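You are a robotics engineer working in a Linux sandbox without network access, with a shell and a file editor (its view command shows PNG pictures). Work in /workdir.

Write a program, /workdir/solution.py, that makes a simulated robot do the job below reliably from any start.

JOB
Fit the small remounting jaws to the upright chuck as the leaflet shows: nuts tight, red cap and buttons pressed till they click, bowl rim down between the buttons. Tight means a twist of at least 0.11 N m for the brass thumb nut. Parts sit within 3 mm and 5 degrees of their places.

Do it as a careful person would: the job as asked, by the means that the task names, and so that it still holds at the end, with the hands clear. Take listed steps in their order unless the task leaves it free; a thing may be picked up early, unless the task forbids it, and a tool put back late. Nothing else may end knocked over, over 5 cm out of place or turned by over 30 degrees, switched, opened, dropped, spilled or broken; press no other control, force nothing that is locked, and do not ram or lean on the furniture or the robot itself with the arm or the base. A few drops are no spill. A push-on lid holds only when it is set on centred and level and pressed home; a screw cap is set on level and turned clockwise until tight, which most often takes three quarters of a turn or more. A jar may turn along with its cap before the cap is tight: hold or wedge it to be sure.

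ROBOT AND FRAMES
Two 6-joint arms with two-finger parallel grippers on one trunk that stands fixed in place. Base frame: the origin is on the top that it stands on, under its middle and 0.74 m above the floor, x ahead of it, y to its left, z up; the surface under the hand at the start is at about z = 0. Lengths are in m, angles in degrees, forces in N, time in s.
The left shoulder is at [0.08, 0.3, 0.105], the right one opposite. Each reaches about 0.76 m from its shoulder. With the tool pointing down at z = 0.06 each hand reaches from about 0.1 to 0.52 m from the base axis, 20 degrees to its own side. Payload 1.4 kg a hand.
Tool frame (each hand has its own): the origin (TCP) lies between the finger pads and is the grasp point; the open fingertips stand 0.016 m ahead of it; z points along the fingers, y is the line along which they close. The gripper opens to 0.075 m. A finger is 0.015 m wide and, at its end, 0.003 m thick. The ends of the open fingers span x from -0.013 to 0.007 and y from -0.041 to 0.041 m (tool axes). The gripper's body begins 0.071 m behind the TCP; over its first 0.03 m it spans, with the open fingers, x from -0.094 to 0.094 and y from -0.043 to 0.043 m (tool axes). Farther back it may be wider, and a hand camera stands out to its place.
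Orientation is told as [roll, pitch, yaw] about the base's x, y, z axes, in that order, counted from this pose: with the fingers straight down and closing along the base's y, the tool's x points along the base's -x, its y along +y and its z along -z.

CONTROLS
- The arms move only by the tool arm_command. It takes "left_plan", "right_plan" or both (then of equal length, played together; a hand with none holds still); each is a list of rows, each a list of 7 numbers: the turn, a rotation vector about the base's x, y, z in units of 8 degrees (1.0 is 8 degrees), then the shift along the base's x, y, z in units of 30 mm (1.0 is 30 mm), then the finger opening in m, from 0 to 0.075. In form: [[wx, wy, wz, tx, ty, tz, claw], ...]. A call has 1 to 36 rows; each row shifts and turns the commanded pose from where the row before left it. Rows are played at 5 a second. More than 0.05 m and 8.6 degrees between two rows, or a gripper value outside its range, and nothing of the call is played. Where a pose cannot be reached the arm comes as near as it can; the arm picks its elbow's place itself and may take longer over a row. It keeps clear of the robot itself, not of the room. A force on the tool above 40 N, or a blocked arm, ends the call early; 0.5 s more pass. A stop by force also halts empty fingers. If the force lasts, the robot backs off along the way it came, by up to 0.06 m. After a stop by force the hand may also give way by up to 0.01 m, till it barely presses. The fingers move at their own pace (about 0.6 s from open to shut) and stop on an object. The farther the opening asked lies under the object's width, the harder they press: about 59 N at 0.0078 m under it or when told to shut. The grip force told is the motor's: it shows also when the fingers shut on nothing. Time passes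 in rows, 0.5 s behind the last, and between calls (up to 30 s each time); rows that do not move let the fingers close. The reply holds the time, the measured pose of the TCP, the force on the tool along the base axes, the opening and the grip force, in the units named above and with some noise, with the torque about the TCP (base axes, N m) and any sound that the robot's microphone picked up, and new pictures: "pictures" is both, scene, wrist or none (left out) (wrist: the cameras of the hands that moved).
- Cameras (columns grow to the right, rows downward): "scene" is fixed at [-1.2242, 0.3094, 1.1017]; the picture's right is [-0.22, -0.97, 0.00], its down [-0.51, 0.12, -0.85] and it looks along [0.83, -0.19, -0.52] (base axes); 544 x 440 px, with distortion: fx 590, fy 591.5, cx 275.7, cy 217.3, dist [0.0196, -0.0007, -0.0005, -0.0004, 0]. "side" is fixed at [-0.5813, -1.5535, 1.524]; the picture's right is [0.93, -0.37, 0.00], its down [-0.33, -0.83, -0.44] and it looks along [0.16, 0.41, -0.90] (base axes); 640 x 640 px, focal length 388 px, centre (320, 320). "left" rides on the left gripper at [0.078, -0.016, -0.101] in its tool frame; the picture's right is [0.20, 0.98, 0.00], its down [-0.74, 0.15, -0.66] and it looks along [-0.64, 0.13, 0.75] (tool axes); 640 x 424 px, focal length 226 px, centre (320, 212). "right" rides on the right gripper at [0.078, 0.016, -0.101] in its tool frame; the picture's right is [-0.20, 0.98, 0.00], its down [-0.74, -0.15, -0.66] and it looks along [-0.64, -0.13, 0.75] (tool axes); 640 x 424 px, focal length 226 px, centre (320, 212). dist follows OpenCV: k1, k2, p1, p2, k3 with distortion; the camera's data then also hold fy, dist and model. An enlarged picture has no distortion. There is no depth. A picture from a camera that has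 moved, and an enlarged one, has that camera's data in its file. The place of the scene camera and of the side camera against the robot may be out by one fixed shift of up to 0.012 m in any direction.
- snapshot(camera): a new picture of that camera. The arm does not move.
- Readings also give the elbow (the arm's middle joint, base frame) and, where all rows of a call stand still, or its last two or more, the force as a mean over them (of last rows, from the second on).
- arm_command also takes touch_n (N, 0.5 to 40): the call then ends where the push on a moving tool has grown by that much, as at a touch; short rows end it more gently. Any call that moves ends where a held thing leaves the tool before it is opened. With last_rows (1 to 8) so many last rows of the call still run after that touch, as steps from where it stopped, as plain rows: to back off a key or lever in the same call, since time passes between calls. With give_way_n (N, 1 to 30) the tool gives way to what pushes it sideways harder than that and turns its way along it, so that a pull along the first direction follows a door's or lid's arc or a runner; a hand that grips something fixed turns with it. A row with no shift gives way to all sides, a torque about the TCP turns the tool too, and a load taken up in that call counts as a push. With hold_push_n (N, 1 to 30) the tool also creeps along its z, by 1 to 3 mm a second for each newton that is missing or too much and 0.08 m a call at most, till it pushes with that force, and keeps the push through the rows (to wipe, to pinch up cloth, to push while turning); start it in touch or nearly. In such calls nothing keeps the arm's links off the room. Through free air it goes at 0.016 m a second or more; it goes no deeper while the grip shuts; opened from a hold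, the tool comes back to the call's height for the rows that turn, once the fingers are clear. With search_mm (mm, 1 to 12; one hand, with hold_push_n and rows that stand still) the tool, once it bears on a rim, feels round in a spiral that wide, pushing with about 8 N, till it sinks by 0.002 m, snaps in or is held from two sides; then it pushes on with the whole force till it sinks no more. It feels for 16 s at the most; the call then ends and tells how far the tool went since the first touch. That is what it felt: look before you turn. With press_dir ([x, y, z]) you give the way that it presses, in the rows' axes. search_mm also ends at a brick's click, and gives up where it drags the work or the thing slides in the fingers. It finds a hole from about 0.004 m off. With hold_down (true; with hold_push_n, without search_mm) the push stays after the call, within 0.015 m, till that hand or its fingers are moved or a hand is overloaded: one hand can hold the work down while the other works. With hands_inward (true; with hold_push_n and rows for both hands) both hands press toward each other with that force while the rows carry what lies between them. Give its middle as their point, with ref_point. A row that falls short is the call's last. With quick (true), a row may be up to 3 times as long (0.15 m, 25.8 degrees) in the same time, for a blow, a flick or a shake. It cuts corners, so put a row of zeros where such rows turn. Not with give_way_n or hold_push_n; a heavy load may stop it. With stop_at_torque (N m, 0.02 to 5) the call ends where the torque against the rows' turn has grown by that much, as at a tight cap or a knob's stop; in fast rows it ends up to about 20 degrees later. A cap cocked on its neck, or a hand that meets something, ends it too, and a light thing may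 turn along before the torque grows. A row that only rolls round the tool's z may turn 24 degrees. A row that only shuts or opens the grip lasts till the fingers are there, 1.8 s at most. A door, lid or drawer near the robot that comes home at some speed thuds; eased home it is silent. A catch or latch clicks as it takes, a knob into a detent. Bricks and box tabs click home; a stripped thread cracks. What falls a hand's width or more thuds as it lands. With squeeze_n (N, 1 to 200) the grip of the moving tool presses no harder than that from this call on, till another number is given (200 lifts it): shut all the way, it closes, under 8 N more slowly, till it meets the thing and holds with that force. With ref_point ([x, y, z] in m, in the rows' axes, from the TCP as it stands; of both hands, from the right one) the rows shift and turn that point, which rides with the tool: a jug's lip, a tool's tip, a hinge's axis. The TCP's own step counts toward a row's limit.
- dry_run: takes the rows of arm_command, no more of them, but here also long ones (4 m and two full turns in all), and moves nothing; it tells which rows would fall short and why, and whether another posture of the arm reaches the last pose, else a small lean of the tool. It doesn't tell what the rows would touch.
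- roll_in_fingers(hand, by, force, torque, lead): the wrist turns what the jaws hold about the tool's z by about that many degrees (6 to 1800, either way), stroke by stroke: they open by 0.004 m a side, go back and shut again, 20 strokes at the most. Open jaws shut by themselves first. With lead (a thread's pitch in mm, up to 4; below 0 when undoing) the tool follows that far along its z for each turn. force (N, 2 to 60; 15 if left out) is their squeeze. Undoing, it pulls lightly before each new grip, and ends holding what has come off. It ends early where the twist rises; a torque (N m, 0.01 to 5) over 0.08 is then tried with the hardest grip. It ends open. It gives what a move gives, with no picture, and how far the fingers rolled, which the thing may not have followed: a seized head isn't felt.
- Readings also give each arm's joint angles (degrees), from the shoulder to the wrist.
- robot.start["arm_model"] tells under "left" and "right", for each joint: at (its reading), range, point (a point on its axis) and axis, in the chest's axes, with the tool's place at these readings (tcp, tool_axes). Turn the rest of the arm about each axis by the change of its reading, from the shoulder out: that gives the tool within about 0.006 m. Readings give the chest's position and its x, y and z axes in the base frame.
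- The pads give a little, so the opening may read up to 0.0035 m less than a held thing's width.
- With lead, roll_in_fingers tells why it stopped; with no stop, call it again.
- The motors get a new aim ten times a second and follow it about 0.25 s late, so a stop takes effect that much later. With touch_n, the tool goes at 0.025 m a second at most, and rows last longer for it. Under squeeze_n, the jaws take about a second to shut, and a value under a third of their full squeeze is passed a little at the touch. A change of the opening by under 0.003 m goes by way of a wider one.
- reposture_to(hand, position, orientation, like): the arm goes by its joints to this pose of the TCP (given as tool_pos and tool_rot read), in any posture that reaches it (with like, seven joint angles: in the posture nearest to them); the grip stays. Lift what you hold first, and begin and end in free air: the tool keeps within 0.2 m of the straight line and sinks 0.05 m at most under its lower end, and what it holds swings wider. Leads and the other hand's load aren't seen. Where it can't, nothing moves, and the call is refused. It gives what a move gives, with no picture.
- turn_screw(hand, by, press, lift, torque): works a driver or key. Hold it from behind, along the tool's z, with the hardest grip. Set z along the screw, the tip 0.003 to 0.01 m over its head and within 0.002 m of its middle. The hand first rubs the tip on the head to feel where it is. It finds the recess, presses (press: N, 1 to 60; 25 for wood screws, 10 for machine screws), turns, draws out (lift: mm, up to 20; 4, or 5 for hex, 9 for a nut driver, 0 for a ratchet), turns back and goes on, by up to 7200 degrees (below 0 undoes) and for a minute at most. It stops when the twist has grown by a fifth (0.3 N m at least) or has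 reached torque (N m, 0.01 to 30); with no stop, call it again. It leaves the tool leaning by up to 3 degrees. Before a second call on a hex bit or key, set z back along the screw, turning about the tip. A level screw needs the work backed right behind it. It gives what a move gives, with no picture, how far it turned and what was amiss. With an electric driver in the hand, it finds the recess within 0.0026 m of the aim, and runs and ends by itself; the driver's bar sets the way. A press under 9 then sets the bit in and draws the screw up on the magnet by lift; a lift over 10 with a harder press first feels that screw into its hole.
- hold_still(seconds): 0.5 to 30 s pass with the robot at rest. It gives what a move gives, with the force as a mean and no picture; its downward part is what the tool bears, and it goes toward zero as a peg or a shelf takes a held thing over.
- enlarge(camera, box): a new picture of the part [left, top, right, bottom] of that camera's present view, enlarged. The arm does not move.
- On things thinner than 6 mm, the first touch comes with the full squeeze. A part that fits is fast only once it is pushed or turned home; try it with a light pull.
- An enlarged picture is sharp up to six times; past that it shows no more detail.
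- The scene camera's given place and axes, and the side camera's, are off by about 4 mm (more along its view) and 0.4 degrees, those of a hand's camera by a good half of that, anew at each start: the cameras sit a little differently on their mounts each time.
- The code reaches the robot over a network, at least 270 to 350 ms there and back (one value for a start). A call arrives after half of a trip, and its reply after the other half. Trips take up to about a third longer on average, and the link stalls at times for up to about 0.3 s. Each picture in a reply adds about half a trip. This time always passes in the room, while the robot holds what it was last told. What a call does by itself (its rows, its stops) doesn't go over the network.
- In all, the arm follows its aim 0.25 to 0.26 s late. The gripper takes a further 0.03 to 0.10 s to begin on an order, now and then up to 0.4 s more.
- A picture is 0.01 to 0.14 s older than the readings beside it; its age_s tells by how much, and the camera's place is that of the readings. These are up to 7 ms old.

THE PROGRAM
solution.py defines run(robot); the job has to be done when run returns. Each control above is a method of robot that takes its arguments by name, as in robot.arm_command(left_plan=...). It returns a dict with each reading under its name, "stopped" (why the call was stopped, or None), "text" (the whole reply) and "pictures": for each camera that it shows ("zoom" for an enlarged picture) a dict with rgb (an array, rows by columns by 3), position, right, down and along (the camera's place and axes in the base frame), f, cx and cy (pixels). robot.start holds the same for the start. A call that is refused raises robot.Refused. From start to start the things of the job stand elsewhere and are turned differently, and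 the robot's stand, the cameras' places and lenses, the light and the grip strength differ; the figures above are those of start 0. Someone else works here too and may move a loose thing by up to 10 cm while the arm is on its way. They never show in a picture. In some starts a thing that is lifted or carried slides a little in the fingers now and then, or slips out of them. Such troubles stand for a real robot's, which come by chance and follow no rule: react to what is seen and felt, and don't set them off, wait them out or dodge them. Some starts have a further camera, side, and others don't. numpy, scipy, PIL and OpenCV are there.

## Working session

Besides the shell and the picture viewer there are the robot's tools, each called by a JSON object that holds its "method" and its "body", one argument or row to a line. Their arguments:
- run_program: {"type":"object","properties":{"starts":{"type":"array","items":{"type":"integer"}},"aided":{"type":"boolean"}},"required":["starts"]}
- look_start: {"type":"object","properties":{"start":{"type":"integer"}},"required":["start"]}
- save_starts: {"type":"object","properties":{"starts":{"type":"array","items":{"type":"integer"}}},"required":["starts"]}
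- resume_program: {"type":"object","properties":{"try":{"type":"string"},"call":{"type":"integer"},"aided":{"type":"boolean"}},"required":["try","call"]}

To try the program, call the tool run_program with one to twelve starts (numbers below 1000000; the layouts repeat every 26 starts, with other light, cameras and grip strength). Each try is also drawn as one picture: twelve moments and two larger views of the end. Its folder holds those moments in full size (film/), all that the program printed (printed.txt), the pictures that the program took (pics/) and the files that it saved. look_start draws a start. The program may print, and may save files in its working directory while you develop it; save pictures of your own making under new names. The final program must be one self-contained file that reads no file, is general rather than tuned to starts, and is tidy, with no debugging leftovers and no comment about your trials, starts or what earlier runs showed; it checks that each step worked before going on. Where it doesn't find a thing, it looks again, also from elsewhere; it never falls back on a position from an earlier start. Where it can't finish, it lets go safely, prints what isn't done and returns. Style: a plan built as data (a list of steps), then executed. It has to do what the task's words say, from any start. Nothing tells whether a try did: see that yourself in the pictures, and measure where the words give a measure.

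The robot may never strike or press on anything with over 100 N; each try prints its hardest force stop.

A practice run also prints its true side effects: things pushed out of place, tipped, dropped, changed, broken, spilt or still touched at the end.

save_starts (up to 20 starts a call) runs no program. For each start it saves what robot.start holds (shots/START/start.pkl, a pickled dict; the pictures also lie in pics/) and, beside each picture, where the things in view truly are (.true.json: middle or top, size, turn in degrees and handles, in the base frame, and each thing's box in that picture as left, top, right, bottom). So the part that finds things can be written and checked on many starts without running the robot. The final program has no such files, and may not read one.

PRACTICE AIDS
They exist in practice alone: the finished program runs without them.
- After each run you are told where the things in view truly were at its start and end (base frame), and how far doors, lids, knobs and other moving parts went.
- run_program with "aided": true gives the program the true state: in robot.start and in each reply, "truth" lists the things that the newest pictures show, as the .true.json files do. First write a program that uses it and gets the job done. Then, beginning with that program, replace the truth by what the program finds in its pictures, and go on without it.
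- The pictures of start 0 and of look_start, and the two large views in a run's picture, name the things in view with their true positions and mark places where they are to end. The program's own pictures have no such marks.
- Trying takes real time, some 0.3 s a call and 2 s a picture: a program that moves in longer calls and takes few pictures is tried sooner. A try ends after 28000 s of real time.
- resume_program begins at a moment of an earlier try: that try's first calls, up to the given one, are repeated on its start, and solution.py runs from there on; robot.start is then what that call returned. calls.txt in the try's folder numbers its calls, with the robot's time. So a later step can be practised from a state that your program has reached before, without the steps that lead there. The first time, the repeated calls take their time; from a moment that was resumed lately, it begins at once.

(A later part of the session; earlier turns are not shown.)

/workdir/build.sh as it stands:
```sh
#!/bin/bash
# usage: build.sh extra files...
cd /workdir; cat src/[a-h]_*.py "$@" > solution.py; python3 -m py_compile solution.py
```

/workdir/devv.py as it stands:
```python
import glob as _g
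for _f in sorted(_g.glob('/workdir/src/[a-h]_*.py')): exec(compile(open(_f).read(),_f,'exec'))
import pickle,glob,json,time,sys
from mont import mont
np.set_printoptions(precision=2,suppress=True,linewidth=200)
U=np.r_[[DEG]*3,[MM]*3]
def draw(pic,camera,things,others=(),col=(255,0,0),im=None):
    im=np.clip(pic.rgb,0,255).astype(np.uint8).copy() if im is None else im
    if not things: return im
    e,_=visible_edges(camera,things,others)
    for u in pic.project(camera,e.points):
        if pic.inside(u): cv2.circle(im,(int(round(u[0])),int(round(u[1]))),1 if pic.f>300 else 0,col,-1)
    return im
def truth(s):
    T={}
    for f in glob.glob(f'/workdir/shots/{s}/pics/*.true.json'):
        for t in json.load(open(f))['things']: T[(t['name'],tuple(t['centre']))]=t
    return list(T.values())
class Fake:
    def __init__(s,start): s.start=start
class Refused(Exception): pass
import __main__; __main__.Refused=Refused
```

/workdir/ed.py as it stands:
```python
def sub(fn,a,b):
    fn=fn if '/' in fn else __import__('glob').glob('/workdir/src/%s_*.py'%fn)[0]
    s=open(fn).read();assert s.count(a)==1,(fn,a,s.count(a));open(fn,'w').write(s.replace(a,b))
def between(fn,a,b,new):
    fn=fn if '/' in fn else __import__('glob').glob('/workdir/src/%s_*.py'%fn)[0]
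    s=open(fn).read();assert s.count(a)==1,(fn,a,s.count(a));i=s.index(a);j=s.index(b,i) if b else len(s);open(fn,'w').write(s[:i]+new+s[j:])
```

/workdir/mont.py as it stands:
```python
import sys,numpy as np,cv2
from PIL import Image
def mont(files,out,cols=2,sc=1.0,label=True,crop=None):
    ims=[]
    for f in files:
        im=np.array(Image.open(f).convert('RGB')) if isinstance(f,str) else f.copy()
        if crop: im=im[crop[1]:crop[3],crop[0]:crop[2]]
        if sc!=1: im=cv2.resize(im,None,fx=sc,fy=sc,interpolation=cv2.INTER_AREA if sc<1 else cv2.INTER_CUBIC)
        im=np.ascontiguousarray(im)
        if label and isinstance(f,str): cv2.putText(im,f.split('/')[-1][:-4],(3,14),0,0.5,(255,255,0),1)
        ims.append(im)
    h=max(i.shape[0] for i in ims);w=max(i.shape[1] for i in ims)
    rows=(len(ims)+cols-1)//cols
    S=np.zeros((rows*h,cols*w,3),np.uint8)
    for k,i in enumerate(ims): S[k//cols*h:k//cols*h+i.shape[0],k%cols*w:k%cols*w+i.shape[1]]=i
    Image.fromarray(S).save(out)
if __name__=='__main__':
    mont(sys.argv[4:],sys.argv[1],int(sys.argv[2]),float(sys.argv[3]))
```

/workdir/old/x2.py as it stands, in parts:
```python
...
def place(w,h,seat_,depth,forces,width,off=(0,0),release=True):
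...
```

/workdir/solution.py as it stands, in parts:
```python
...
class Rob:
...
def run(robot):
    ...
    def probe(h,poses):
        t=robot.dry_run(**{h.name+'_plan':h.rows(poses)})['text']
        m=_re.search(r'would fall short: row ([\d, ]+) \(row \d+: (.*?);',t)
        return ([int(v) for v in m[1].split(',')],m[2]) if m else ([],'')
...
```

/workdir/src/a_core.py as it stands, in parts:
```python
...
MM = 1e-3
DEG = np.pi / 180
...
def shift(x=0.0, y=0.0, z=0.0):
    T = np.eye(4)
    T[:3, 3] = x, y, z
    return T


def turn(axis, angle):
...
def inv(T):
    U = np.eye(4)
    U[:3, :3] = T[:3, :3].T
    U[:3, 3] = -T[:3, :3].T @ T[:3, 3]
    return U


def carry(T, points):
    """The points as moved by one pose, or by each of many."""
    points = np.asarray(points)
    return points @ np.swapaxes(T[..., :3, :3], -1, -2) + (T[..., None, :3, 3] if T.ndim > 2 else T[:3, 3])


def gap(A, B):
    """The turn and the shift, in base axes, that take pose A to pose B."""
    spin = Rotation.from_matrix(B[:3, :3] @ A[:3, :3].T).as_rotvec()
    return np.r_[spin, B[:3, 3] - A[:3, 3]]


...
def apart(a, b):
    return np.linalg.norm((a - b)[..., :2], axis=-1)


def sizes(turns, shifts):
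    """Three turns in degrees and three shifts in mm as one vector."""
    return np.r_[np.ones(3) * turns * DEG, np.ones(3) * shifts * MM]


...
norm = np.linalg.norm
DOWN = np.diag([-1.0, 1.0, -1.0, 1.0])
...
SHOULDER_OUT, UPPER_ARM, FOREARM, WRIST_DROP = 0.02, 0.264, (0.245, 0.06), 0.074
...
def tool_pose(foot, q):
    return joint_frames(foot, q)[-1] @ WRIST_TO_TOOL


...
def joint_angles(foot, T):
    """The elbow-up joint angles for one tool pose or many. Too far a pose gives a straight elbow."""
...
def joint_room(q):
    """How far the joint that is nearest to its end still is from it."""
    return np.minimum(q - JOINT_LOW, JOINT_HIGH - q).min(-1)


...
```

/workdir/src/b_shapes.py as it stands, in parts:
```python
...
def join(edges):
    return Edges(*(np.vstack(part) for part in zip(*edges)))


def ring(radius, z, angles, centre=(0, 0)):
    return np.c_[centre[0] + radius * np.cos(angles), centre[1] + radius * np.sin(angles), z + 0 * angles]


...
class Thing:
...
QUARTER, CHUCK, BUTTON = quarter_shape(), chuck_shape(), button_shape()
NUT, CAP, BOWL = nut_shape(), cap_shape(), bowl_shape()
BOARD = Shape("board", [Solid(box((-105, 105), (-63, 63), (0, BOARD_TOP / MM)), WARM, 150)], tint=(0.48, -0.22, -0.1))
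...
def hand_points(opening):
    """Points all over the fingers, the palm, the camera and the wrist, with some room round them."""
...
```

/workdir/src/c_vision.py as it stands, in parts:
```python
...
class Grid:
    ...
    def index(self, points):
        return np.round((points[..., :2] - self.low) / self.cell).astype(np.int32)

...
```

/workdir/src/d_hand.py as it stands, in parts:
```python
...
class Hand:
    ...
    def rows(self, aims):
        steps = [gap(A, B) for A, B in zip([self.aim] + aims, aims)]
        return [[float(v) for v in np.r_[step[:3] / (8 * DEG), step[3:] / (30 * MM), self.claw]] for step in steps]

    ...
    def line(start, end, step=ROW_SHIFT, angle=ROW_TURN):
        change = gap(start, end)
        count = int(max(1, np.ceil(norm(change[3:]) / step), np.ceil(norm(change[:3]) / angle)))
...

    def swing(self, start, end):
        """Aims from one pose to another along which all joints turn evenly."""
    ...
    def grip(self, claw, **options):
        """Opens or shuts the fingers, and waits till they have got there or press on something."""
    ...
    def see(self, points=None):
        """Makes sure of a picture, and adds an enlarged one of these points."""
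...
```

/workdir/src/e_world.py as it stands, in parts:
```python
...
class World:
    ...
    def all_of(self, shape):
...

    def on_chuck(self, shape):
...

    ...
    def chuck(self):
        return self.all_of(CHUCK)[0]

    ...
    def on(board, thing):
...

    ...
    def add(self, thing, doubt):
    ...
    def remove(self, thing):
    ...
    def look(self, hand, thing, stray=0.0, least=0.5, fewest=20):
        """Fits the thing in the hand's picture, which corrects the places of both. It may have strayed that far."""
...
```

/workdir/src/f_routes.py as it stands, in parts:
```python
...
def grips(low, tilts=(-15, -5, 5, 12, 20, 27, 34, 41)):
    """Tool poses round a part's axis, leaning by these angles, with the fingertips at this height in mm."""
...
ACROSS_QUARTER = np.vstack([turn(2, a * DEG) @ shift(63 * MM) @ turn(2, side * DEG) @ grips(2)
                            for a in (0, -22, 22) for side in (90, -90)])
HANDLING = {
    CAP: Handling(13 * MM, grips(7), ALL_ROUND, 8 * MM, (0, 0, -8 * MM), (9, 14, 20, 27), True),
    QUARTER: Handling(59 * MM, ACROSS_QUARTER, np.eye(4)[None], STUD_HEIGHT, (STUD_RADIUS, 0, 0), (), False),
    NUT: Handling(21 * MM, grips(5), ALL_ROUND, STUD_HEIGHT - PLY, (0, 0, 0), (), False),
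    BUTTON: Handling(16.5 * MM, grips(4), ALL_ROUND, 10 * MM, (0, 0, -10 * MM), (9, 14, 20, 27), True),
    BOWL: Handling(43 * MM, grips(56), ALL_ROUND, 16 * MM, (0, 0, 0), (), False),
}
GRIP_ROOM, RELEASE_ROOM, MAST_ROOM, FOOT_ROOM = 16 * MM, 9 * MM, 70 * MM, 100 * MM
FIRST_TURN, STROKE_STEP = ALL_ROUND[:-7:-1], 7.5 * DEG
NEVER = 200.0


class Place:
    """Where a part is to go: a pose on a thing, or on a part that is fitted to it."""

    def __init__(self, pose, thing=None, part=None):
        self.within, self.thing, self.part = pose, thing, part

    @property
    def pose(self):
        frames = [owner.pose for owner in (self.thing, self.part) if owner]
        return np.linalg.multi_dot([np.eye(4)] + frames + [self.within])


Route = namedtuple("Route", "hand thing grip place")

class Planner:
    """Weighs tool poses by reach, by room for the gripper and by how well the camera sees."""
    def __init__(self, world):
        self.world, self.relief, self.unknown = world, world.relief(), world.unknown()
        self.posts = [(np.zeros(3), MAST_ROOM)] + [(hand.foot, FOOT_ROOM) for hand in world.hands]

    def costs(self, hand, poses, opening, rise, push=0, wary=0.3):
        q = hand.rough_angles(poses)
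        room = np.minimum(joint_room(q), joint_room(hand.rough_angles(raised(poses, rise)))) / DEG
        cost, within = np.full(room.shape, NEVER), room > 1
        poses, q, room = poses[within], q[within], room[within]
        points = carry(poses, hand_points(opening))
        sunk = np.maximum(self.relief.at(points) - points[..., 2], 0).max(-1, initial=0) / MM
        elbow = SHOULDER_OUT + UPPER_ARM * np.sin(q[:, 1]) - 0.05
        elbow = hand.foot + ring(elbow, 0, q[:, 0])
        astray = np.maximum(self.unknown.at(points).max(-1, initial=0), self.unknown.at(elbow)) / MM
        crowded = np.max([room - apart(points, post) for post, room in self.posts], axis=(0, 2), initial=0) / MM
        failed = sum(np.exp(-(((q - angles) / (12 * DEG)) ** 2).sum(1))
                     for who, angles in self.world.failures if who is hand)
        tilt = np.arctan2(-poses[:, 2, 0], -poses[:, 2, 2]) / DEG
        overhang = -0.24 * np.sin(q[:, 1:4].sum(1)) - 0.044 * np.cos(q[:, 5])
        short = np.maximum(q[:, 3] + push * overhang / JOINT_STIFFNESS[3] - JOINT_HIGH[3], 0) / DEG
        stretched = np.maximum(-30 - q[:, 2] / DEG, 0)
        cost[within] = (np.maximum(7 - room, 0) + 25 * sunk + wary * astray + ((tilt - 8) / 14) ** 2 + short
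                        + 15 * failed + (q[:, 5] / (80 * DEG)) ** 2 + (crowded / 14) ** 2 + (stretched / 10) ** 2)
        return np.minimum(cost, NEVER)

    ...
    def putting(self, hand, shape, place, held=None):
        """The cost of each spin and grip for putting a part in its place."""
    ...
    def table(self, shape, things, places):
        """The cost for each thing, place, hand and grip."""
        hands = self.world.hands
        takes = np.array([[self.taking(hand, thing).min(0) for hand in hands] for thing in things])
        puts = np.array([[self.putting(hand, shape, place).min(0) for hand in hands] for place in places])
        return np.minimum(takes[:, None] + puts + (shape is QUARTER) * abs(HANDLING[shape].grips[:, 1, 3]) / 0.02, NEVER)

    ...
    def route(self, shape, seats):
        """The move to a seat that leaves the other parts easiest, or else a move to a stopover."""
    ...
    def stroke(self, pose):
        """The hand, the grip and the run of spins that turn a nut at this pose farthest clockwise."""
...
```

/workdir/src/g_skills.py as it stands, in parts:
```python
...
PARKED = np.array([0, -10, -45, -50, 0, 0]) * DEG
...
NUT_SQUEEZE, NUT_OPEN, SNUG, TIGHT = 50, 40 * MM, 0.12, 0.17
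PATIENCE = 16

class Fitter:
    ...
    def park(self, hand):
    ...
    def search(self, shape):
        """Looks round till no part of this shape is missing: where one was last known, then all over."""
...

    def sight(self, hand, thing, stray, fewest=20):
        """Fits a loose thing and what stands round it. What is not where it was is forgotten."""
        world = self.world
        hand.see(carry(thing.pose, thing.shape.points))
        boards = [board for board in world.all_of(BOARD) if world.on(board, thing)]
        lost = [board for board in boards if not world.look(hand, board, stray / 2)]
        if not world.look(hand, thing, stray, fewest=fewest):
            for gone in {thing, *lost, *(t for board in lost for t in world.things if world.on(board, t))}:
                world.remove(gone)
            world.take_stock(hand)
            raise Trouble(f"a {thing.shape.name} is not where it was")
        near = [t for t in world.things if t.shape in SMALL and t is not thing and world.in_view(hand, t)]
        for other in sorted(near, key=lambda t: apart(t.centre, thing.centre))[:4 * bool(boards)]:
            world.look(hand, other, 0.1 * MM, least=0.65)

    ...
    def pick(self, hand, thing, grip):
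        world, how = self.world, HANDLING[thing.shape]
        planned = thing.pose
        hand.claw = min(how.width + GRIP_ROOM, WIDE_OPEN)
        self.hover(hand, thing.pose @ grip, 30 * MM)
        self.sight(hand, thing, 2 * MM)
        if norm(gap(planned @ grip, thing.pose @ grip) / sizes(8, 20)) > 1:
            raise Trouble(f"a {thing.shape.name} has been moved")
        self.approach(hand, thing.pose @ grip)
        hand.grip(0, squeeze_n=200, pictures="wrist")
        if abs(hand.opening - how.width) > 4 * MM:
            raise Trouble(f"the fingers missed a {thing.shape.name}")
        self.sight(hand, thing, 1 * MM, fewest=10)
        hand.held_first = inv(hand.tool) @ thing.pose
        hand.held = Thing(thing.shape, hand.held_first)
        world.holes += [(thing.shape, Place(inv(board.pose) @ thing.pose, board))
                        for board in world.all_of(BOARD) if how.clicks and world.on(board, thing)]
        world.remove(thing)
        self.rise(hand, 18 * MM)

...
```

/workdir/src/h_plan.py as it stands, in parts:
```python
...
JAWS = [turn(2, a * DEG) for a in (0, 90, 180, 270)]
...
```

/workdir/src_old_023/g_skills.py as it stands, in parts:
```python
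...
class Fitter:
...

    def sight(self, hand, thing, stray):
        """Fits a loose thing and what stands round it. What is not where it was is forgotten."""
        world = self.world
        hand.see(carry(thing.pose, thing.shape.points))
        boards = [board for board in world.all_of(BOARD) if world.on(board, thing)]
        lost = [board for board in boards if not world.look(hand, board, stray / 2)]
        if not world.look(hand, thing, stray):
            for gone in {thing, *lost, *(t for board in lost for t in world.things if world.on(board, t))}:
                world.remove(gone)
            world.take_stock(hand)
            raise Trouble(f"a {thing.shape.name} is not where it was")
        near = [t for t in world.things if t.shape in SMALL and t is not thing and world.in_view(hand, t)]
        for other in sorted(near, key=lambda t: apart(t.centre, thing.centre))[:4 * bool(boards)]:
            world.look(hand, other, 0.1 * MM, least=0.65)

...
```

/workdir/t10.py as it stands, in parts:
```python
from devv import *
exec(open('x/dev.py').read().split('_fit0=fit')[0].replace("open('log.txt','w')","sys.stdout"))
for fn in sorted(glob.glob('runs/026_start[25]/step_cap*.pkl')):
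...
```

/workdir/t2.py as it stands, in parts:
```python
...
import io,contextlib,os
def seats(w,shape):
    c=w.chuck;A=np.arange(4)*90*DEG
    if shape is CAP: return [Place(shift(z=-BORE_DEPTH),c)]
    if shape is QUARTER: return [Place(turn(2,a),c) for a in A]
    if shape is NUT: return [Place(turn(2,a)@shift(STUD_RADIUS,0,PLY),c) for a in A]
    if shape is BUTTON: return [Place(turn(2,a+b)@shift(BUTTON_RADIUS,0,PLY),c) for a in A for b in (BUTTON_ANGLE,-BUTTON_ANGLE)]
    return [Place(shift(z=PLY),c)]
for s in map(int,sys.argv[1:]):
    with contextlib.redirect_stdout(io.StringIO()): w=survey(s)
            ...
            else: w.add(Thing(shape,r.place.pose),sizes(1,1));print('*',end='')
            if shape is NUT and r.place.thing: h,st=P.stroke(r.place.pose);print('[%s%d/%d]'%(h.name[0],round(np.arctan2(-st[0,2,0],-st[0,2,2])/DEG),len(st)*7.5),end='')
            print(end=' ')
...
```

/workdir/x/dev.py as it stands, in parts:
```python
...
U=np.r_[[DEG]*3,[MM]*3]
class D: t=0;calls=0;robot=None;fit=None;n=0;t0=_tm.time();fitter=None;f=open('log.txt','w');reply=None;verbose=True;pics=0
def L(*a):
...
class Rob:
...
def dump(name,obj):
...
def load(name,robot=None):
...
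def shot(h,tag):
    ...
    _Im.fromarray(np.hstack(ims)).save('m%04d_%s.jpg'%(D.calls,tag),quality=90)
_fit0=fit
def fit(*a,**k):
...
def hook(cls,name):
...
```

View /workdir/v/a.png

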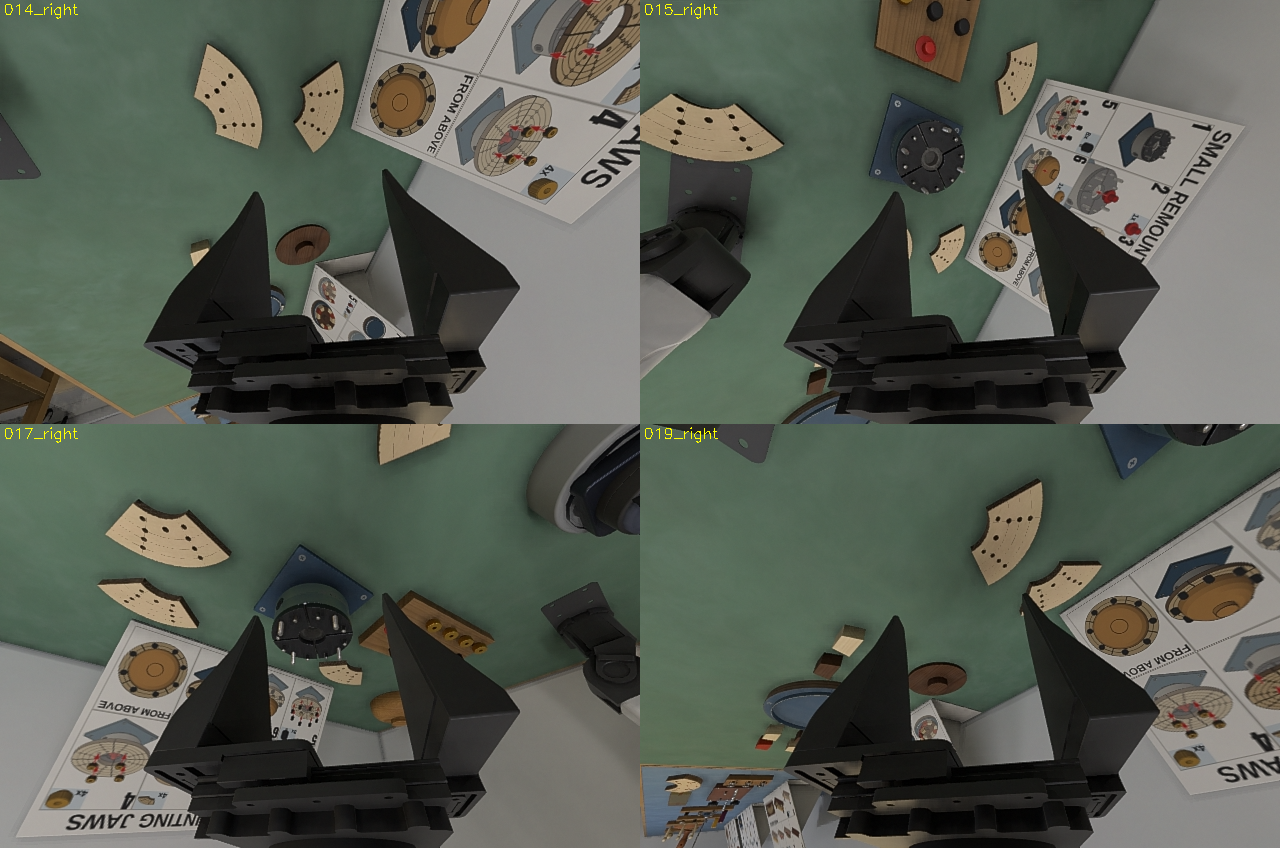

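```bash
cd /workdir; cut -c1-600 runs/029_start21/log.txt
```

```text
   1.5 #1 every row is in reach
   1.5 #1 z 20 -60:Nonethe a -40:Nonethe a -20:Nonethe a 0:Nonethe a 20:Nonethe a 40:Nonethe a 60:(-80,-80)the a 80:(-80,-104)the a 100:(-80,-188)the a 120:(-80,-230)the a 140:(-80,-236)the a 160:(-80,-254)the a 180:(-80,-272)the a 200:(-80,-278) 220:(-80,-278) 240:(-80,-278)
   1.5 #1 z 40 -60:Nonethe a -40:Nonethe a -20:Nonethe a 0:Nonethe a 20:Nonethe a 40:Nonethe a 60:(-80,-92)the a 80:(-80,-176)the a 100:(-80,-188)the a 120:(-80,-230)the a 140:(-80,-236)the a 160:(-80,-254)the a 180:(-80,-272)the a 200:(-80,-278) 220:(-80,-278) 240:(-80,-278)
   1.5 #1 z 60 -60:Nonethe a -40:Nonethe a -20:Nonethe a 0:Nonethe a 20:(-80,-92)the a 40:(-80,-92)the a 60:(-80,-110)the a 80:(-80,-176)the a 100:(-80,-188)the a 120:(-80,-230)the a 140:(-80,-236)the a 160:(-80,-248)the a 180:(-80,-260)the a 200:(-80,-278) 220:(-80,-278) 240:(-80,-278)
   1.5 #1 z 100 -60:Nonethe a -40:Nonethe a -20:Nonethe a 0:Nonethe a 20:(-80,-104)the a 40:(-80,-110)the a 60:(-80,-224)the a 80:(-80,-224)the a 100:(-80,-236)the a 120:(-80,-236)the a 140:(-80,-236)the a 160:(-80,-236)the a 180:(-80,-248)the a 200:(-80,-260)the a 220:(-80,-272)the a 240:(-80,-278)
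   1.5 #1 z 140 -60:Nonethe a -40:Nonethe a -20:Nonethe a 0:(-80,-98)the a 20:(-80,-110)the a 40:(-80,-272)the a 60:(-80,-248)the a 80:(-80,-242)the a 100:(-80,-242)the a 120:(-80,-236)the a 140:(-80,-236)the a 160:(-80,-236)the a 180:(-80,-236)the a 200:(-80,-242)the a 220:(-80,-242)the a 240:(-80,-242)the a
   1.5 #1 z 200 -60:Nonethe a -40:Nonethe a -20:(-80,-104)the a 0:(-80,-110)the a 20:(-80,-278) 40:(-80,-278) 60:(-80,-278) 80:(-80,-272)the a 100:(-80,-248)the a 120:(-80,-236)the a 140:(-80,-224)the a 160:(-80,-218)the a 180:(-80,-218)the a 200:(-80,-218)the a 220:(-80,-212)the a 240:(-80,-218)the a
```

```bash
cd /workdir; cat > x/e6.py <<'E'
def run(robot):
    R=Rob(robot);f=D.fitter=Fitter(R);w=f.world;Lh,Rh=w.hands
    f.park(Lh);f.park(Rh)
    rng=np.random.default_rng(int(abs(robot.start['right_tool_pos'][2])*1e5));out=[];h=Rh
    while len(out)<900:
        if len(out)==450 and h.claw>.05: h.grip(.035)
        c=[h.foot,h.foot,Lh.foot,np.zeros(3)][rng.integers(4)]
        p=c*[1,1,0]+ring(rng.uniform(.06,.2),rng.uniform(.01,.12),rng.uniform(-np.pi,np.pi,1))[0]
        if p[0]<-.02: continue
        T=shift(*p)@turn(2,rng.uniform(-np.pi,np.pi))@turn(1,-rng.uniform(-15,41)*DEG)@DOWN
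        q=joint_angles(h.foot,T)
        if joint_room(q)<3*DEG or gap(tool_pose(h.foot,q),T)[3:].max()>MM: continue
        aims=h.swing(h.aim,tool_pose(h.foot,np.r_[q[0]*.7,.2,-.1,-.6,0,q[5]]))
        aims=aims[::-3][::-1]+h.line(aims[-1],T,.06,.4)
        try: t=robot.dry_run(right_plan=h.rows(aims))['text']
        except robot.Refused as e: continue
        out.append((T,q,h.claw,len(aims),t))
    _pk.dump((out,h.foot,Lh.foot),open('probe.pkl','wb'))
E
./build.sh x/dev.py x/e6.py
```

```text
(no output)
```

{"method": "run_program", "body": {
  "starts": [13,20]
}}

```text
start 13: the program ran to its end; ended at 364 s after 903 calls; force stops 0; side effects: none; picture: runs/030_start13/film.png
truly, at the start (base frame, m): small plywood quarter middle [0.146, -0.188, 0.006], turned 4.0 degrees; small plywood quarter middle [0.299, -0.244, 0.006], turned -96.0 degrees; small plywood quarter middle [0.401, -0.26, 0.006], turned -90.0 degrees; small plywood quarter middle [0.368, 0.193, 0.006], turned -87.0 degrees; rough ash bowl middle [0.504, 0.3, 0.032], turned -96.0 degrees; button board middle [0.231, 0.189, 0.009], turned -85.0 degrees; leaflet middle [0.543, -0.06, 0.133], turned -90.0 degrees; walnut floor disc middle [0.403, -0.55, 0.012], turned -90.0 degrees; padauk wedge middle [0.263, -0.515, 0.012], turned -90.0 degrees; maple wedge middle [0.193, -0.515, 0.012], turned -90.0 degrees; maple wedge middle [0.263, -0.6, 0.012], turned -90.0 degrees; walnut wedge middle [0.193, -0.6, 0.012], turned -90.0 degrees
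truly, at the end (base frame, m): small plywood quarter middle [0.146, -0.188, 0.006], turned 4.0 degrees; small plywood quarter middle [0.299, -0.244, 0.006], turned -96.0 degrees; small plywood quarter middle [0.401, -0.26, 0.006], turned -90.0 degrees; small plywood quarter middle [0.368, 0.193, 0.006], turned -87.0 degrees; rough ash bowl middle [0.504, 0.3, 0.032], turned -96.0 degrees

start 20: the program ran to its end; ended at 357 s after 903 calls; force stops 0; side effects: none; picture: runs/030_start20/film.png
truly, at the start (base frame, m): small plywood quarter middle [0.165, -0.216, 0.006], turned 2.0 degrees; small plywood quarter middle [0.148, -0.405, 0.006], turned -10.0 degrees; small plywood quarter middle [0.355, -0.388, 0.006], turned 119.0 degrees; small plywood quarter middle [0.396, 0.132, 0.006], turned -91.0 degrees; rough ash bowl middle [0.572, 0.218, 0.032], turned -102.0 degrees; leaflet middle [0.643, -0.16, 0.133], turned -90.0 degrees; button board middle [0.239, 0.034, 0.009], turned -106.0 degrees; padauk wedge middle [0.363, -0.615, 0.012], turned -90.0 degrees; maple wedge middle [0.293, -0.615, 0.012], turned -90.0 degrees; walnut floor disc middle [0.503, -0.65, 0.012], turned -90.0 degrees; maple wedge middle [0.363, -0.7, 0.012], turned -90.0 degrees; walnut wedge middle [0.293, -0.7, 0.012], turned -90.0 degrees
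truly, at the end (base frame, m): small plywood quarter middle [0.165, -0.216, 0.006], turned 2.0 degrees; small plywood quarter middle [0.148, -0.405, 0.006], turned -10.0 degrees; small plywood quarter middle [0.355, -0.388, 0.006], turned 119.0 degrees; small plywood quarter middle [0.396, 0.132, 0.006], turned -91.0 degrees; rough ash bowl middle [0.572, 0.218, 0.032], turned -102.0 degrees
```

```bash
cd /workdir; cat > t12.py <<'E'
from devv import *
import re,collections
from scipy.optimize import minimize
S=[]
for fn in glob.glob('runs/030_*/probe.pkl'):
    out,foot,lfoot=pickle.load(open(fn,'rb'));S+=out
print(foot,lfoot)
C=collections.Counter();X=[]
for T,q,claw,n,t in S:
    m=re.search(r'would fall short: row ([\d, ]+) \(row \d+: (.*?);',t)
    if not m: y=0
    else:
        rows=[int(v) for v in m[1].split(',')]
        y=0 if n not in rows else (1 if 'body' in m[2] else None)
        if y==1 and 'another posture' in t: y=None
    C[y,m[2][:25] if m else '']+=1
    if y is not None: X.append((T,q,claw,y))
print(C)
P=np.array([carry(T,hand_points(c)) for T,q,c,y in X]);Y=np.array([x[3] for x in X]);Q=np.array([x[1] for x in X])
def seg(P,a,b):
    d=b-a;t=np.clip(((P-a[...,None,:])*d[...,None,:]).sum(-1)/(d*d).sum(-1)[...,None],0,1);return norm(P-a[...,None,:]-t[...,None]*d[...,None,:],axis=-1).min(-1)
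old=np.max([r-apart(P,p) for p,r in [(np.zeros(3),.07),(foot,.1),(lfoot,.1)]],axis=(0,2))
def report(name,d):
    print(name,[(int(lo),int(((d>=lo*MM)&(d<(lo+10)*MM)).sum()),round(float(Y[(d>=lo*MM)&(d<(lo+10)*MM)].mean()),2)) for lo in range(-30,50,10) if ((d>=lo*MM)&(d<(lo+10)*MM)).any()])
report('old',old)
def elbow(foot,q): return foot+ring(SHOULDER_OUT+UPPER_ARM*np.sin(q[:,1]),UPPER_ARM*np.cos(q[:,1]),q[:,0])
def shoulder(foot,q): return foot+ring(SHOULDER_OUT,0*q[:,0],q[:,0])
def model(v,parts=False):
    v=np.array(v)*MM;D=[v[0]-apart(P,np.zeros(3)).min(1),v[7]-seg(P,np.zeros(3),np.array([0,0,1e-3+abs(v[8])]))]
    for f,q in((foot,Q),(lfoot,PARKED[None])):
        g=f*[1,1,0]
        D+=[v[1]-seg(P,g+[0,-v[2],v[3]],g+[0,v[2],v[3]]),v[4]-seg(P,g,g+[0,0,v[5]]),v[6]-seg(P,shoulder(f,q),elbow(f,q))]
    return np.array(D) if parts else np.max(D,0)
def loss(v):
    d=model(v)/(3*MM);return np.logaddexp(0,np.where(Y==1,-d,d)).clip(0,4).sum()
r=minimize(loss,[45,40,70,30,55,105,45,60,30],method='Powell',options=dict(xtol=.05,ftol=.003));print(r.x,r.fun)
report('new',model(r.x));print(np.bincount(model(r.x,True).argmax(0)[Y==1]))
d=model(r.x)
for i in np.flatnonzero((Y==1)&(d<-12*MM))[:25]: print((X[i][0][:3,3]/MM).round(),(Q[i]/DEG).round(),round(d[i]/MM),model(r.x,True)[:,i].argmax())
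E
time python3 t12.py
```

```text
[ 0.06 -0.3   0.11] [0.06 0.3  0.11]
Counter({(0, ''): 986, (1, 'the arm would meet the ro'): 716, (None, 'the arm would meet the ro'): 70, (None, 'the arm would meet the ot'): 24, (0, 'the arm would meet the ro'): 2, (None, 'joint 6 at its end (1 is '): 2})
old [(-30, 34, 0.0), (-20, 75, 0.0), (-10, 77, 0.0), (0, 95, 0.04), (10, 124, 0.06), (20, 143, 0.1), (30, 142, 0.24), (40, 176, 0.43)]
[  7.69  48.4   71.01  23.6   51.37 100.21   7.69  58.19  36.23] 541.323420966793
new [(-30, 162, 0.02), (-20, 185, 0.1), (-10, 203, 0.3), (0, 227, 0.7), (10, 195, 0.91), (20, 135, 0.87), (30, 108, 0.95), (40, 75, 1.0)]
[ 32 111 193 332  17  27   4]
[47. 59. 63.] [ 96.  11.  17. -45. -18. -45.] -17 1
[  20. -137.   74.] [110. -11.  36. -23.  -1.  20.] -14 0
[-10. 109.  82.] [108.  22.  -0. -36. -33. -64.] -24 0
[  -7. -138.  114.] [115.  -4.  23. -11.  -1.   5.] -14 0
[ 63. -54. 118.] [  82.   -8.   23.  -14.   -4. -104.] -20 0
[ 52. -83. 102.] [ 111.   -9.   30.  -13.  -38. -103.] -19 0
[73. 24. 82.] [ 87.  11.  11. -26. -12. -71.] -21 1
[  50. -110.   93.] [109.  -5.  29. -17.  -7.  45.] -15 0
[ 38.  91. 104.] [ 96.  14.   5. -41. -15. -31.] -21 0
[ -13. -195.   63.] [137. -30.  50. -22.   4.  59.] -13 2
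[  -4. -144.  100.] [104.  -5.  27. -13.   3. -19.] -27 0
[ 195. -334.   44.] [ 13. -31.  57. -25.  -7.  85.] -13 3
[  12. -374.   95.] [-112.  -37.   46.  -12.    2.   32.] -14 2
[ 142. -350.   89.] [-44. -41.  48.  -8.  -7. -80.] -14 3
[ -8. 186.  24.] [105.  48. -29. -25. -36. -79.] -16 5
[ 86.  19. 104.] [ 82.  11.   6. -20.  -8. -70.] -16 0
real	0m35.852s
user	0m30.728s
sys	0m5.121s
```

```bash
cd /workdir; python3 - <<'E'
s=open('t12.py').read()
i=s.index('def model');j=s.index('def loss')
s=s[:i]+'''def model(v,parts=False):
    v=np.array(v)*MM;D=[v[0]-seg(P,np.array([v[9],0,0.03]),np.array([v[6],0,0.5])),v[7]-seg(P,np.zeros(3),np.array([0,0,1e-3+abs(v[8])]))]
    for f,q in((foot,Q),(lfoot,PARKED[None])):
        g=f*[1,1,0]
        D+=[v[1]-seg(P,g+[0,-v[2],v[3]],g+[0,v[2],v[3]]),v[4]-seg(P,g,g+[0,0,v[5]]),v[10]-seg(P,shoulder(f,q),shoulder(f,q)+[0,0,1e-3])]
    return np.array(D) if parts else np.max(D,0)
'''+s[j:]
s=s.replace('[45,40,70,30,55,105,45,60,30]','[30,48,70,24,50,100,-100,58,36,0,50]').replace('[:25]','[:8]').replace("report('old',old)",'')
open('t12.py','w').write(s)
E
time python3 t12.py | tail -12
```

```text
Counter({(0, ''): 986, (1, 'the arm '): 716, (None, 'the arm '): 94, (0, 'the arm '): 2, (None, 'joint 6 '): 2})
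[  30.64   48.47   72.74   21.36   38.69  117.77 -146.14   62.17    8.18   -7.52   38.3 ] 446.0804617703261
new [(-30, 147, 0.01), (-20, 199, 0.05), (-10, 185, 0.27), (0, 218, 0.76), (10, 221, 0.89), (20, 177, 0.92), (30, 103, 0.98), (40, 29, 1.0)]
[102  40 211 147 184  30   1   1]
[  31. -383.  105.] [-109.  -45.   46.  -13.    0.    0.] -14 3
[  96. -370.  118.] [-66. -58.  45. -11.   5.  11.] -20 3
[  33. -199.  110.] [106. -39.  43. -14.   2.  10.] -16 3
[   2. -358.  103.] [-132.  -35.   43.  -10.    0.    8.] -21 4
[ 130. -313.   79.] [ -9. -31.  49. -13.  -0.   2.] -13 4
[ 52. -83. 102.] [ 111.   -9.   30.  -13.  -38. -103.] -15 0
[  43. -222.  108.] [101. -42.  44. -10.  -1.  -6.] -21 4
[  99. -381.   94.] [-55. -21.  42. -10.  -2.  11.] -16 2
real	0m59.102s
user	0m51.550s
sys	0m7.625s
```

```bash
cd /workdir; python3 - <<'E'
from ed import *
sub('f','for a in (0, -22, 22) for side','for a in (0, -22, 22, -32, 32) for side')
sub('f','GRIP_ROOM, RELEASE_ROOM, MAST_ROOM, FOOT_ROOM = 16 * MM, 9 * MM, 70 * MM, 100 * MM','GRIP_ROOM, RELEASE_ROOM = 16 * MM, 9 * MM')
sub('f','''NEVER = 200.0
''','''NEVER = 200.0

# The robot keeps its hands out of these rods (two ends and a radius in mm) round its mast and each arm's foot.
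MAST = [((0, 0, 0), (0, 0, 8), 62), ((-7, 0, 30), (-146, 0, 500), 31)]
FOOT = [((0, -73, 21), (0, 73, 21), 48), ((0, 0, 0), (0, 0, 300), 52)]


def depth_in(rods, points):
    """How deep in mm the deepest of the points lies in the rods."""
    depths = []
    for start, end, radius in rods:
        along, offsets = np.subtract(end, start), points / MM - start
        nearest = np.clip(offsets @ along / (along @ along), 0, 1)[..., None] * along
        depths.append(radius - norm(offsets - nearest, axis=-1).min(-1))
    return np.max(depths, axis=0)
''')
sub('f','''        self.posts = [(np.zeros(3), MAST_ROOM)] + [(hand.foot, FOOT_ROOM) for hand in world.hands]
''','')
sub('f','''        crowded = np.max([room - apart(points, post) for post, room in self.posts], axis=(0, 2), initial=0) / MM
''','''        crowded = [depth_in(FOOT, points - arm.foot * [1, 1, 0]) for arm in self.world.hands] + [depth_in(MAST, points)]
        crowded = np.maximum(np.max(crowded, axis=0) + 22, 0)
''')
sub('f','(crowded / 14) ** 2','(crowded / 6) ** 2')
sub('f','''        return np.minimum(takes[:, None] + puts + (shape is QUARTER) * abs(HANDLING[shape].grips[:, 1, 3]) / 0.02, NEVER)''',
'''        off_centre = (shape is QUARTER) * (HANDLING[shape].grips[:, 1, 3] / 0.022) ** 4
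        return np.minimum(takes[:, None] + puts + off_centre, NEVER)''')
sub('g','PATIENCE = 16','PATIENCE = 30')
E
cat > t13.py <<'E'
from devv import *
exec(open('x/dev.py').read().split('_fit0=fit')[0].replace("open('log.txt','w')","sys.stdout"))
exec(open('t2.py').read().split('def seats')[1].split('for s in map')[0].join(['def seats','']))
import devv
for s in sys.argv[1:]:
    f=load(glob.glob(f'runs/{s}/step_cap*.pkl')[0]);w=f.world
    t0=time.time();print(s,w.chuck.pose[:2,3].round(2),end=' ')
    for shape in (CAP,QUARTER,NUT,BUTTON,BOWL):
        S=seats(w,shape);print(' '+shape.name[:3],end=':')
        while S:
            P=Planner(w)
            try: r=P.route(shape,S)
            except Trouble as t: print('FAIL',len(S),end=' ');break
            held=Thing(shape,inv(r.grip));T=r.thing.pose@r.grip
            tilt=np.arctan2(-T[2,0],-T[2,2])/DEG
            c1=P.costs(r.hand,T[None],min(HANDLING[shape].width+.016,.075),.012)[0];c2=P.putting(r.hand,shape,r.place,held).min()
            print('%s%d%s(%d,%d)'%(r.hand.name[0].upper(),round(tilt),'o%d'%(r.grip[1,3]/MM) if shape is QUARTER else '',c1,c2),end='')
            w.holes+=[(shape,Place(inv(b.pose)@r.thing.pose,b)) for b in w.all_of(BOARD) if HANDLING[shape].clicks and w.on(b,r.thing)]
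            w.remove(r.thing)
            if r.place in S: S.remove(r.place);w.fitted.append(Thing(shape,r.place.within))
            else: w.add(Thing(shape,r.place.pose),sizes(1,1));print('*',end='')
            if shape is NUT and r.place.thing: h,st=P.stroke(r.place.pose);print('[%s%d/%d]'%(h.name[0],round(np.arctan2(-st[0,2,0],-st[0,2,2])/DEG),len(st)*7.5),end='')
            print(end=' ')
    print('%.0fs'%(time.time()-t0))
E
python3 t13.py 028_start21 028_start39 028_start22 028_start18 028_start16; grep -B7 "TROUBLE" runs/028_start22/log.txt | cut -c1-150
```

```text
028_start21 [ 0.3 -0.1]  cap:R5(0,0)  qua:R5o2(0,0) R20o-3(2,0) L20o36(4,0) R5o2(1,0)  nut:R5(0,0)[r5/232] R5(0,0)[r5/240] R12(0,0)[r5/232] R20(0,1)[r5/232]  but:R5(0,0) R5(0,0) R12(0,0) R12(0,0) L12(0,0) R12(0,0) L12(0,0) L12(0,0)  bow:L27(1,1) 7s
028_start39 [ 0.24 -0.06]  cap:R5(0,0)  qua:R-5o-22(1,2) R5o-2(0,0) R-5o1(2,0) L5o2(0,0)  nut:R12(0,0)[r5/240] R20(0,1)[r5/240] L12(0,0)[r5/240] L5(7,0)[r5/232]  but:R12(0,0) L12(0,0) L5(0,0) L20(0,0) L5(0,0) L20(0,0) L5(0,0) L12(0,0)  bow:L20(0,0) 6s
028_start22 [ 0.34 -0.06]  cap:R12(0,0)  qua:L12o2(0,0) R5o-2(0,0) R12o-26(1,0) R5o2(0,0)  nut:R20(0,1)[r5/232] L12(0,0)[r5/232] L12(0,0)[r5/232] L20(0,2)[r5/232]  but:R20(0,0) R20(0,0) L5(0,0) L20(0,2) L5(0,0) L20(0,0) L12(0,0) L12(0,0)  bow:L20(0,1) 5s
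028_start18 [0.35 0.04]  cap:L5(0,0)  qua:L12o26(0,0) L5o2(6,0) R12o-2(0,0) L5o-2(0,0)  nut:L12(0,0)[l12/187] L12(0,0)[r5/232] L5(0,0)[l5/232] L5(0,0)[l5/232]  but:L12(0,0) L20(0,0) L12(0,0) L5(0,0) L5(0,0) L20(0,0) L5(0,0) L5(0,0)  bow:L27(1,1) 6s
028_start16 [0.34 0.24]  cap:L5(0,0)  qua:L12o20(24,0) L5o2(0,0) L5o-2(1,0) L5o25(0,0)  nut:L5(0,0)[l5/232] L5(0,0)[l5/232] L5(0,0)[l5/240] L5(0,0)[l5/240]  but:L5(0,0) L5(0,0) L5(0,0) L5(0,0) L5(0,0) L5(0,0) L5(0,0) L5(0,0)  bow:L41(6,5) 6s
 102.6 #43   look r chuck True q0.80 n200 [-0.06  0.04 -0.1   0.72 -0.73  0.14]
 102.6 #43   measure cap True q0.62 n44 [-1.16  1.92  0.09  0.07  0.07  0.34]
 102.6 #43   confirm cap True [-0.1 -0.  -7.7] lean 2.2
 102.6 #43 STEP quarter
 102.6 #43 PICK left quarter [451.  40.   6.] tilt 12 q [-35.  48. -30. -29. -10. -51.] real 183
 116.7 #47   look l quarter True q0.99 n181 [-0.18  0.06 -0.03  0.9  -0.3   1.49]
 119.0 #48    << ['stopped in row 4 (left hand): the force on the tool passed its limit at 40 N (the readings are from after the stop); the commanded 
 119.0 #48 TROUBLE the left hand stopped: stopped in row 4 (left hand): the force on the tool passed its limit at 40 N (the readings are from after th
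--
 359.8 #191   aim tip [ 0.43 -0.53 10.94] lean 0.3
 361.8 #193   hold True q0.83 n53 [-0.   -0.    0.07  0.07 -0.11  0.02] op 0.0206
 361.8 #193   look l chuck True q0.71 n357 [ 0.07 -0.02  0.02  0.16  0.42 -0.03]
 361.8 #193   aim tip [-0.83  1.2   8.78] lean 0.7
 365.6 #195   press 3 F [2.04, -3.13, 5.15] off [-0.09  1.63 -2.49  2.88  5.71]
 369.1 #196   follow 6 3 off [ 0.92  1.7   0.6  -0.01] M 0.01 op 0.0206 sq 59.8
 370.9 #197   press -5 F [1.29, -0.76, -1.1] off [-2.12  0.6   4.8  -2.83 15.08]
 370.9 #197 TROUBLE a nut doesn't hold in its place
--
 381.2 #204   aim tip [-0.73  1.05 11.08] lean 0.4
 383.1 #206   hold True q0.94 n60 [-0.02  0.   -0.14  0.1  -0.07 -0.01] op 0.0206
 383.1 #206   look l chuck True q0.59 n437 [ 0.01  0.01  0.08  0.27  0.09 -0.23]
 383.1 #206   aim tip [-0.22  0.29 10.8 ] lean 0.2
 387.0 #208   press 3 F [2.1, -2.53, 3.72] off [ 0.29  1.11 -2.11  2.5   5.17]
 390.4 #209   follow 6 3 off [ 1.04  0.68  3.37 -0.3 ] M 0.02 op 0.0206 sq 59.6
 392.3 #210   press -5 F [1.17, -0.78, -0.63] off [ 1.48 -1.45  4.7  -1.42 16.57]
 392.3 #210 TROUBLE a nut doesn't hold in its place
--
1351.8 #738   put -> True
1351.8 #739   look l chuck True q0.56 n559 [-0.05  0.2   0.01  0.82 -0.16 -0.51]
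1351.8 #739   measure button True q1.00 n44 [ 0.12  0.02  0.33  0.21  0.43 -0.  ]
1351.8 #739   confirm button True [-30.8 -73.6  12.2] lean 0.2
1351.8 #739 STEP bowl
1351.8 #739 PICK left bowl [560. 302.  31.] tilt 20 q [ -1.  44. -35. -34.   0.   1.] real 1830
1359.8 #742   look l bowl True q0.88 n122 [ 0.15 -0.17 -0.02  1.68  0.25  2.52]
1367.2 #747 TROUBLE the left hand doesn't get to its place
```

```bash
cd /workdir; for s in 028_start19 028_start39 026_start11; do echo "== $s"; grep -B4 -A3 "TROUBLE a .* not where" runs/$s/log.txt | cut -c1-140; done; grep -h -B2 "get to its place" runs/028_start{16,18,23}/log.txt | cut -c1-140
```

```text
== 028_start19
1053.1 #554   look r board True q0.94 n102 [ 0.07  0.06 -0.33  0.19  0.2   0.32]
1053.1 #554   look r button False q0.14 n6 [-0.    0.   -0.    1.04 -1.36  0.  ]
1053.1 #554   look r bowl True q1.00 n25 [ 0.03 -0.09  0.07 -0.1   0.96  0.53]
1053.1 #554   look r board True q0.94 n102 [-0.01  0.04 -0.02 -0.   -0.    0.01]
1053.1 #554 TROUBLE a button is not where it was
1066.4 #558   look l bowl True q0.91 n138 [-0.11  0.43  0.02  0.75  1.13 -1.43]
1066.4 #558   look l board True q1.00 n106 [-0.02  0.04  0.05 -1.2   0.33  0.9 ]
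1066.4 #558   look l chuck True q0.63 n646 [ 0.27 -0.16  0.1   0.79 -0.75 -1.65]
--
1258.5 #675   look l button False q0.80 n8 [ 0.01  0.   -0.    0.7  -0.18  0.05]
1258.5 #675   look l bowl True q0.68 n78 [ 0.02  0.03  0.76 -0.15  4.44  0.57]
1258.5 #675   look l board True q0.96 n75 [-0.01 -0.03 -0.03 -0.2  -0.71 -0.42]
1258.5 #675   found button [404. 181.  21.] q1.00 n44 [-0.04 -0.01 -0.01  1.15  0.96 -0.53]
1258.5 #675 TROUBLE a button is not where it was
1263.2 #678 PICK left button [404. 140.  21.] tilt 20 q [-26.  17.  15. -48.  10.  22.] real 1735
1269.7 #681   look l board True q0.96 n70 [ 0.15 -0.06  0.22 -0.02  0.09  0.  ]
1269.7 #681   look l button True q1.00 n44 [-0.01 -0.   -0.    0.35 -1.33 -0.09]
== 028_start39
1076.5 #547   look l button False q0.45 n10 [-0.01  0.   -0.    0.29 -0.22  0.01]
1076.5 #547   look l bowl True q0.61 n90 [-0.07  0.1  -0.07  0.85 -0.05  0.67]
1076.5 #547   look l board True q0.90 n46 [ 0.01  0.04  0.03 -0.06 -0.03 -0.04]
1076.5 #547   look l chuck False q0.53 n195 [-0.   -0.01  0.07 -0.76 -0.03  0.07]
1076.5 #547 TROUBLE a button is not where it was
1084.1 #551   look l board True q1.00 n85 [-0.05 -0.03 -0.18 -0.03 -0.43  0.05]
1084.1 #551   look l chuck True q0.67 n675 [-0.06  0.1   0.14 -0.47 -0.84 -0.18]
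1084.1 #551   found button [280. 143.  22.] q1.00 n44 [-0.01 -0.01  0.    3.35 -0.99 -0.09]
== 026_start11
 139.0 #56 PICK left quarter [173.  64.   6.] tilt 12 q [-61.   2.  37. -48.   5.  23.] real 164
 153.4 #60   look l quarter False q0.04 n7 [ 0.06  0.    0.03 -0.01  2.88 -1.49]
 153.4 #60   look l chuck False q0.00 n0 [0. 0. 0. 0. 0. 0.]
 153.4 #60   look l board True q0.86 n56 [ 0.04 -0.13  0.04 -0.49  0.39  0.19]
 153.4 #60 TROUBLE a quarter is not where it was
 168.8 #64   look r chuck True q0.82 n206 [ 0.13  0.46  0.48 -1.93  2.01 -0.11]
 168.8 #64   look r board True q0.64 n72 [ 0.16  0.12 -0.12 -1.52  0.78  0.33]
 168.8 #64   found quarter [212. -26.   6.] q0.97 n135 [-0.02 -0.03 13.21 -2.22 -2.14 -0.67]
--
1285.3 #669   look l board True q0.97 n107 [ 0.12 -0.1  -0.   -0.13  0.99  0.26]
1285.3 #669   look l button False q0.43 n6 [-0.   -0.    0.01  0.07  0.42  0.01]
1285.3 #669   look l bowl True q0.68 n45 [ 0.05  0.03 -0.16  2.11 -1.7   1.02]
1285.3 #669   look l board True q0.97 n105 [ 0.01  0.    0.01 -0.4   0.09 -0.56]
1285.3 #669 TROUBLE a button is not where it was
1293.3 #673   look l bowl True q1.00 n75 [ 0.17  0.28  0.17 -1.02  1.87 -0.91]
1293.3 #673   look l chuck True q0.67 n356 [-0.08  0.06  0.2   1.13 -1.29  0.25]
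1293.3 #673   look l board True q0.99 n146 [ 0.07  0.   -0.62  0.95  4.73  0.95]
 112.1 #40 PICK left quarter [208. 271.   6.] tilt 12 q [-10. -20.  54. -47.   7.  28.] real 194
 119.9 #43   look l quarter True q0.97 n176 [ 0.01  0.32  0.35  0.2  -0.43 -0.63]
 128.6 #48 TROUBLE the left hand doesn't get to its place
--
 126.6 #56 PICK left quarter [493. 142.   6.] tilt 12 q [-24.  49. -33. -18. -11. -88.] real 213
 133.4 #59   look l quarter True q0.98 n174 [ 0.2   0.33  0.12 -1.24 -0.48 -0.86]
 140.3 #64 TROUBLE the left hand doesn't get to its place
--
 680.7 #372    << ['stopped in row 7 (left hand): the torque grew by the amount asked; the commanded pose is now the measured one']
 680.7 #372   follow 8 1 off [60.45 -3.12  0.08 -1.21] M -0.04 op 0.0205 sq 46.3
 691.2 #380 TROUBLE the left hand doesn't get to its place
--
 585.6 #315   follow 11 1 off [ 1.02 -0.1  -0.67 -0.41] M 0.0 op 0.0205 sq 56.1
 600.6 #322   follow 11 1 off [ 0.7  -0.77 -0.33 -1.56] M 0.05 op 0.0206 sq 54.7
 611.9 #329 TROUBLE the left hand doesn't get to its place
```

```bash
cd /workdir; python3 - <<'E'
from ed import *
sub('g','''        self.sight(hand, thing, 1 * MM, fewest=10)
        hand.held_first = inv(hand.tool) @ thing.pose
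''','''        hand.see(carry(thing.pose, thing.shape.points))
        seen = world.look(hand, thing, 1 * MM, fewest=10)
        hand.held_first = inv(hand.tool) @ thing.pose
        if not seen:
            hand.held_first = shift(y=-carry(hand.held_first, grip[:3, 3])[1]) @ hand.held_first
''')
sub('g','def sight(self, hand, thing, stray, fewest=20):','def sight(self, hand, thing, stray):')
sub('g','if not world.look(hand, thing, stray, fewest=fewest):','if not world.look(hand, thing, stray):')
E
cat >> x/dev.py <<'E'
@hook(Fitter,'approach')
def _(old,s,h,pose):
    D.goal=pose
    try: return old(s,h,pose)
    finally: D.goal=None
D.goal=None
@hook(Hand,'steer')
def _(old,h,path,**k):
    try: return old(h,path,**k)
    finally:
        if D.goal is not None: L('  steer miss',gap(D.goal,h.tool)/U,'dq',(h.q-path[-1])/DEG,'lead',(joint_angles(h.foot,h.aim)-h.q)/DEG,'F',D.reply.get(h.name+'_force'))
E
ls runs/028_start{22,16,18}/step_q*; cat > x/e5.py <<'E'
def run(robot):
    try:
        import glob
        key={0.1903:'16'}
        t=robot.start['t']
        fn=[f for f in ('028_start22/step_quarter_43.pkl','028_start16/step_quarter_40.pkl') if True][0 if abs(t-102.6)<1 else 1]
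        f=resume(robot,fn);w=f.world
        hand,thing,grip,place=Planner(w).route(QUARTER,on_chuck(JAWS)(w))
        f.pick(hand,thing,grip)
    except Exception:
        import traceback;L(traceback.format_exc()[-300:]);hand.see();shot(hand,'end')
    L('END real %.0f s, pictures %d'%(_tm.time()-D.t0,D.pics))
E
./build.sh x/dev.py x/e5.py
```

```text
runs/028_start16/step_quarter_40.pkl
runs/028_start18/step_quarter_37.pkl
runs/028_start22/step_quarter_43.pkl
```

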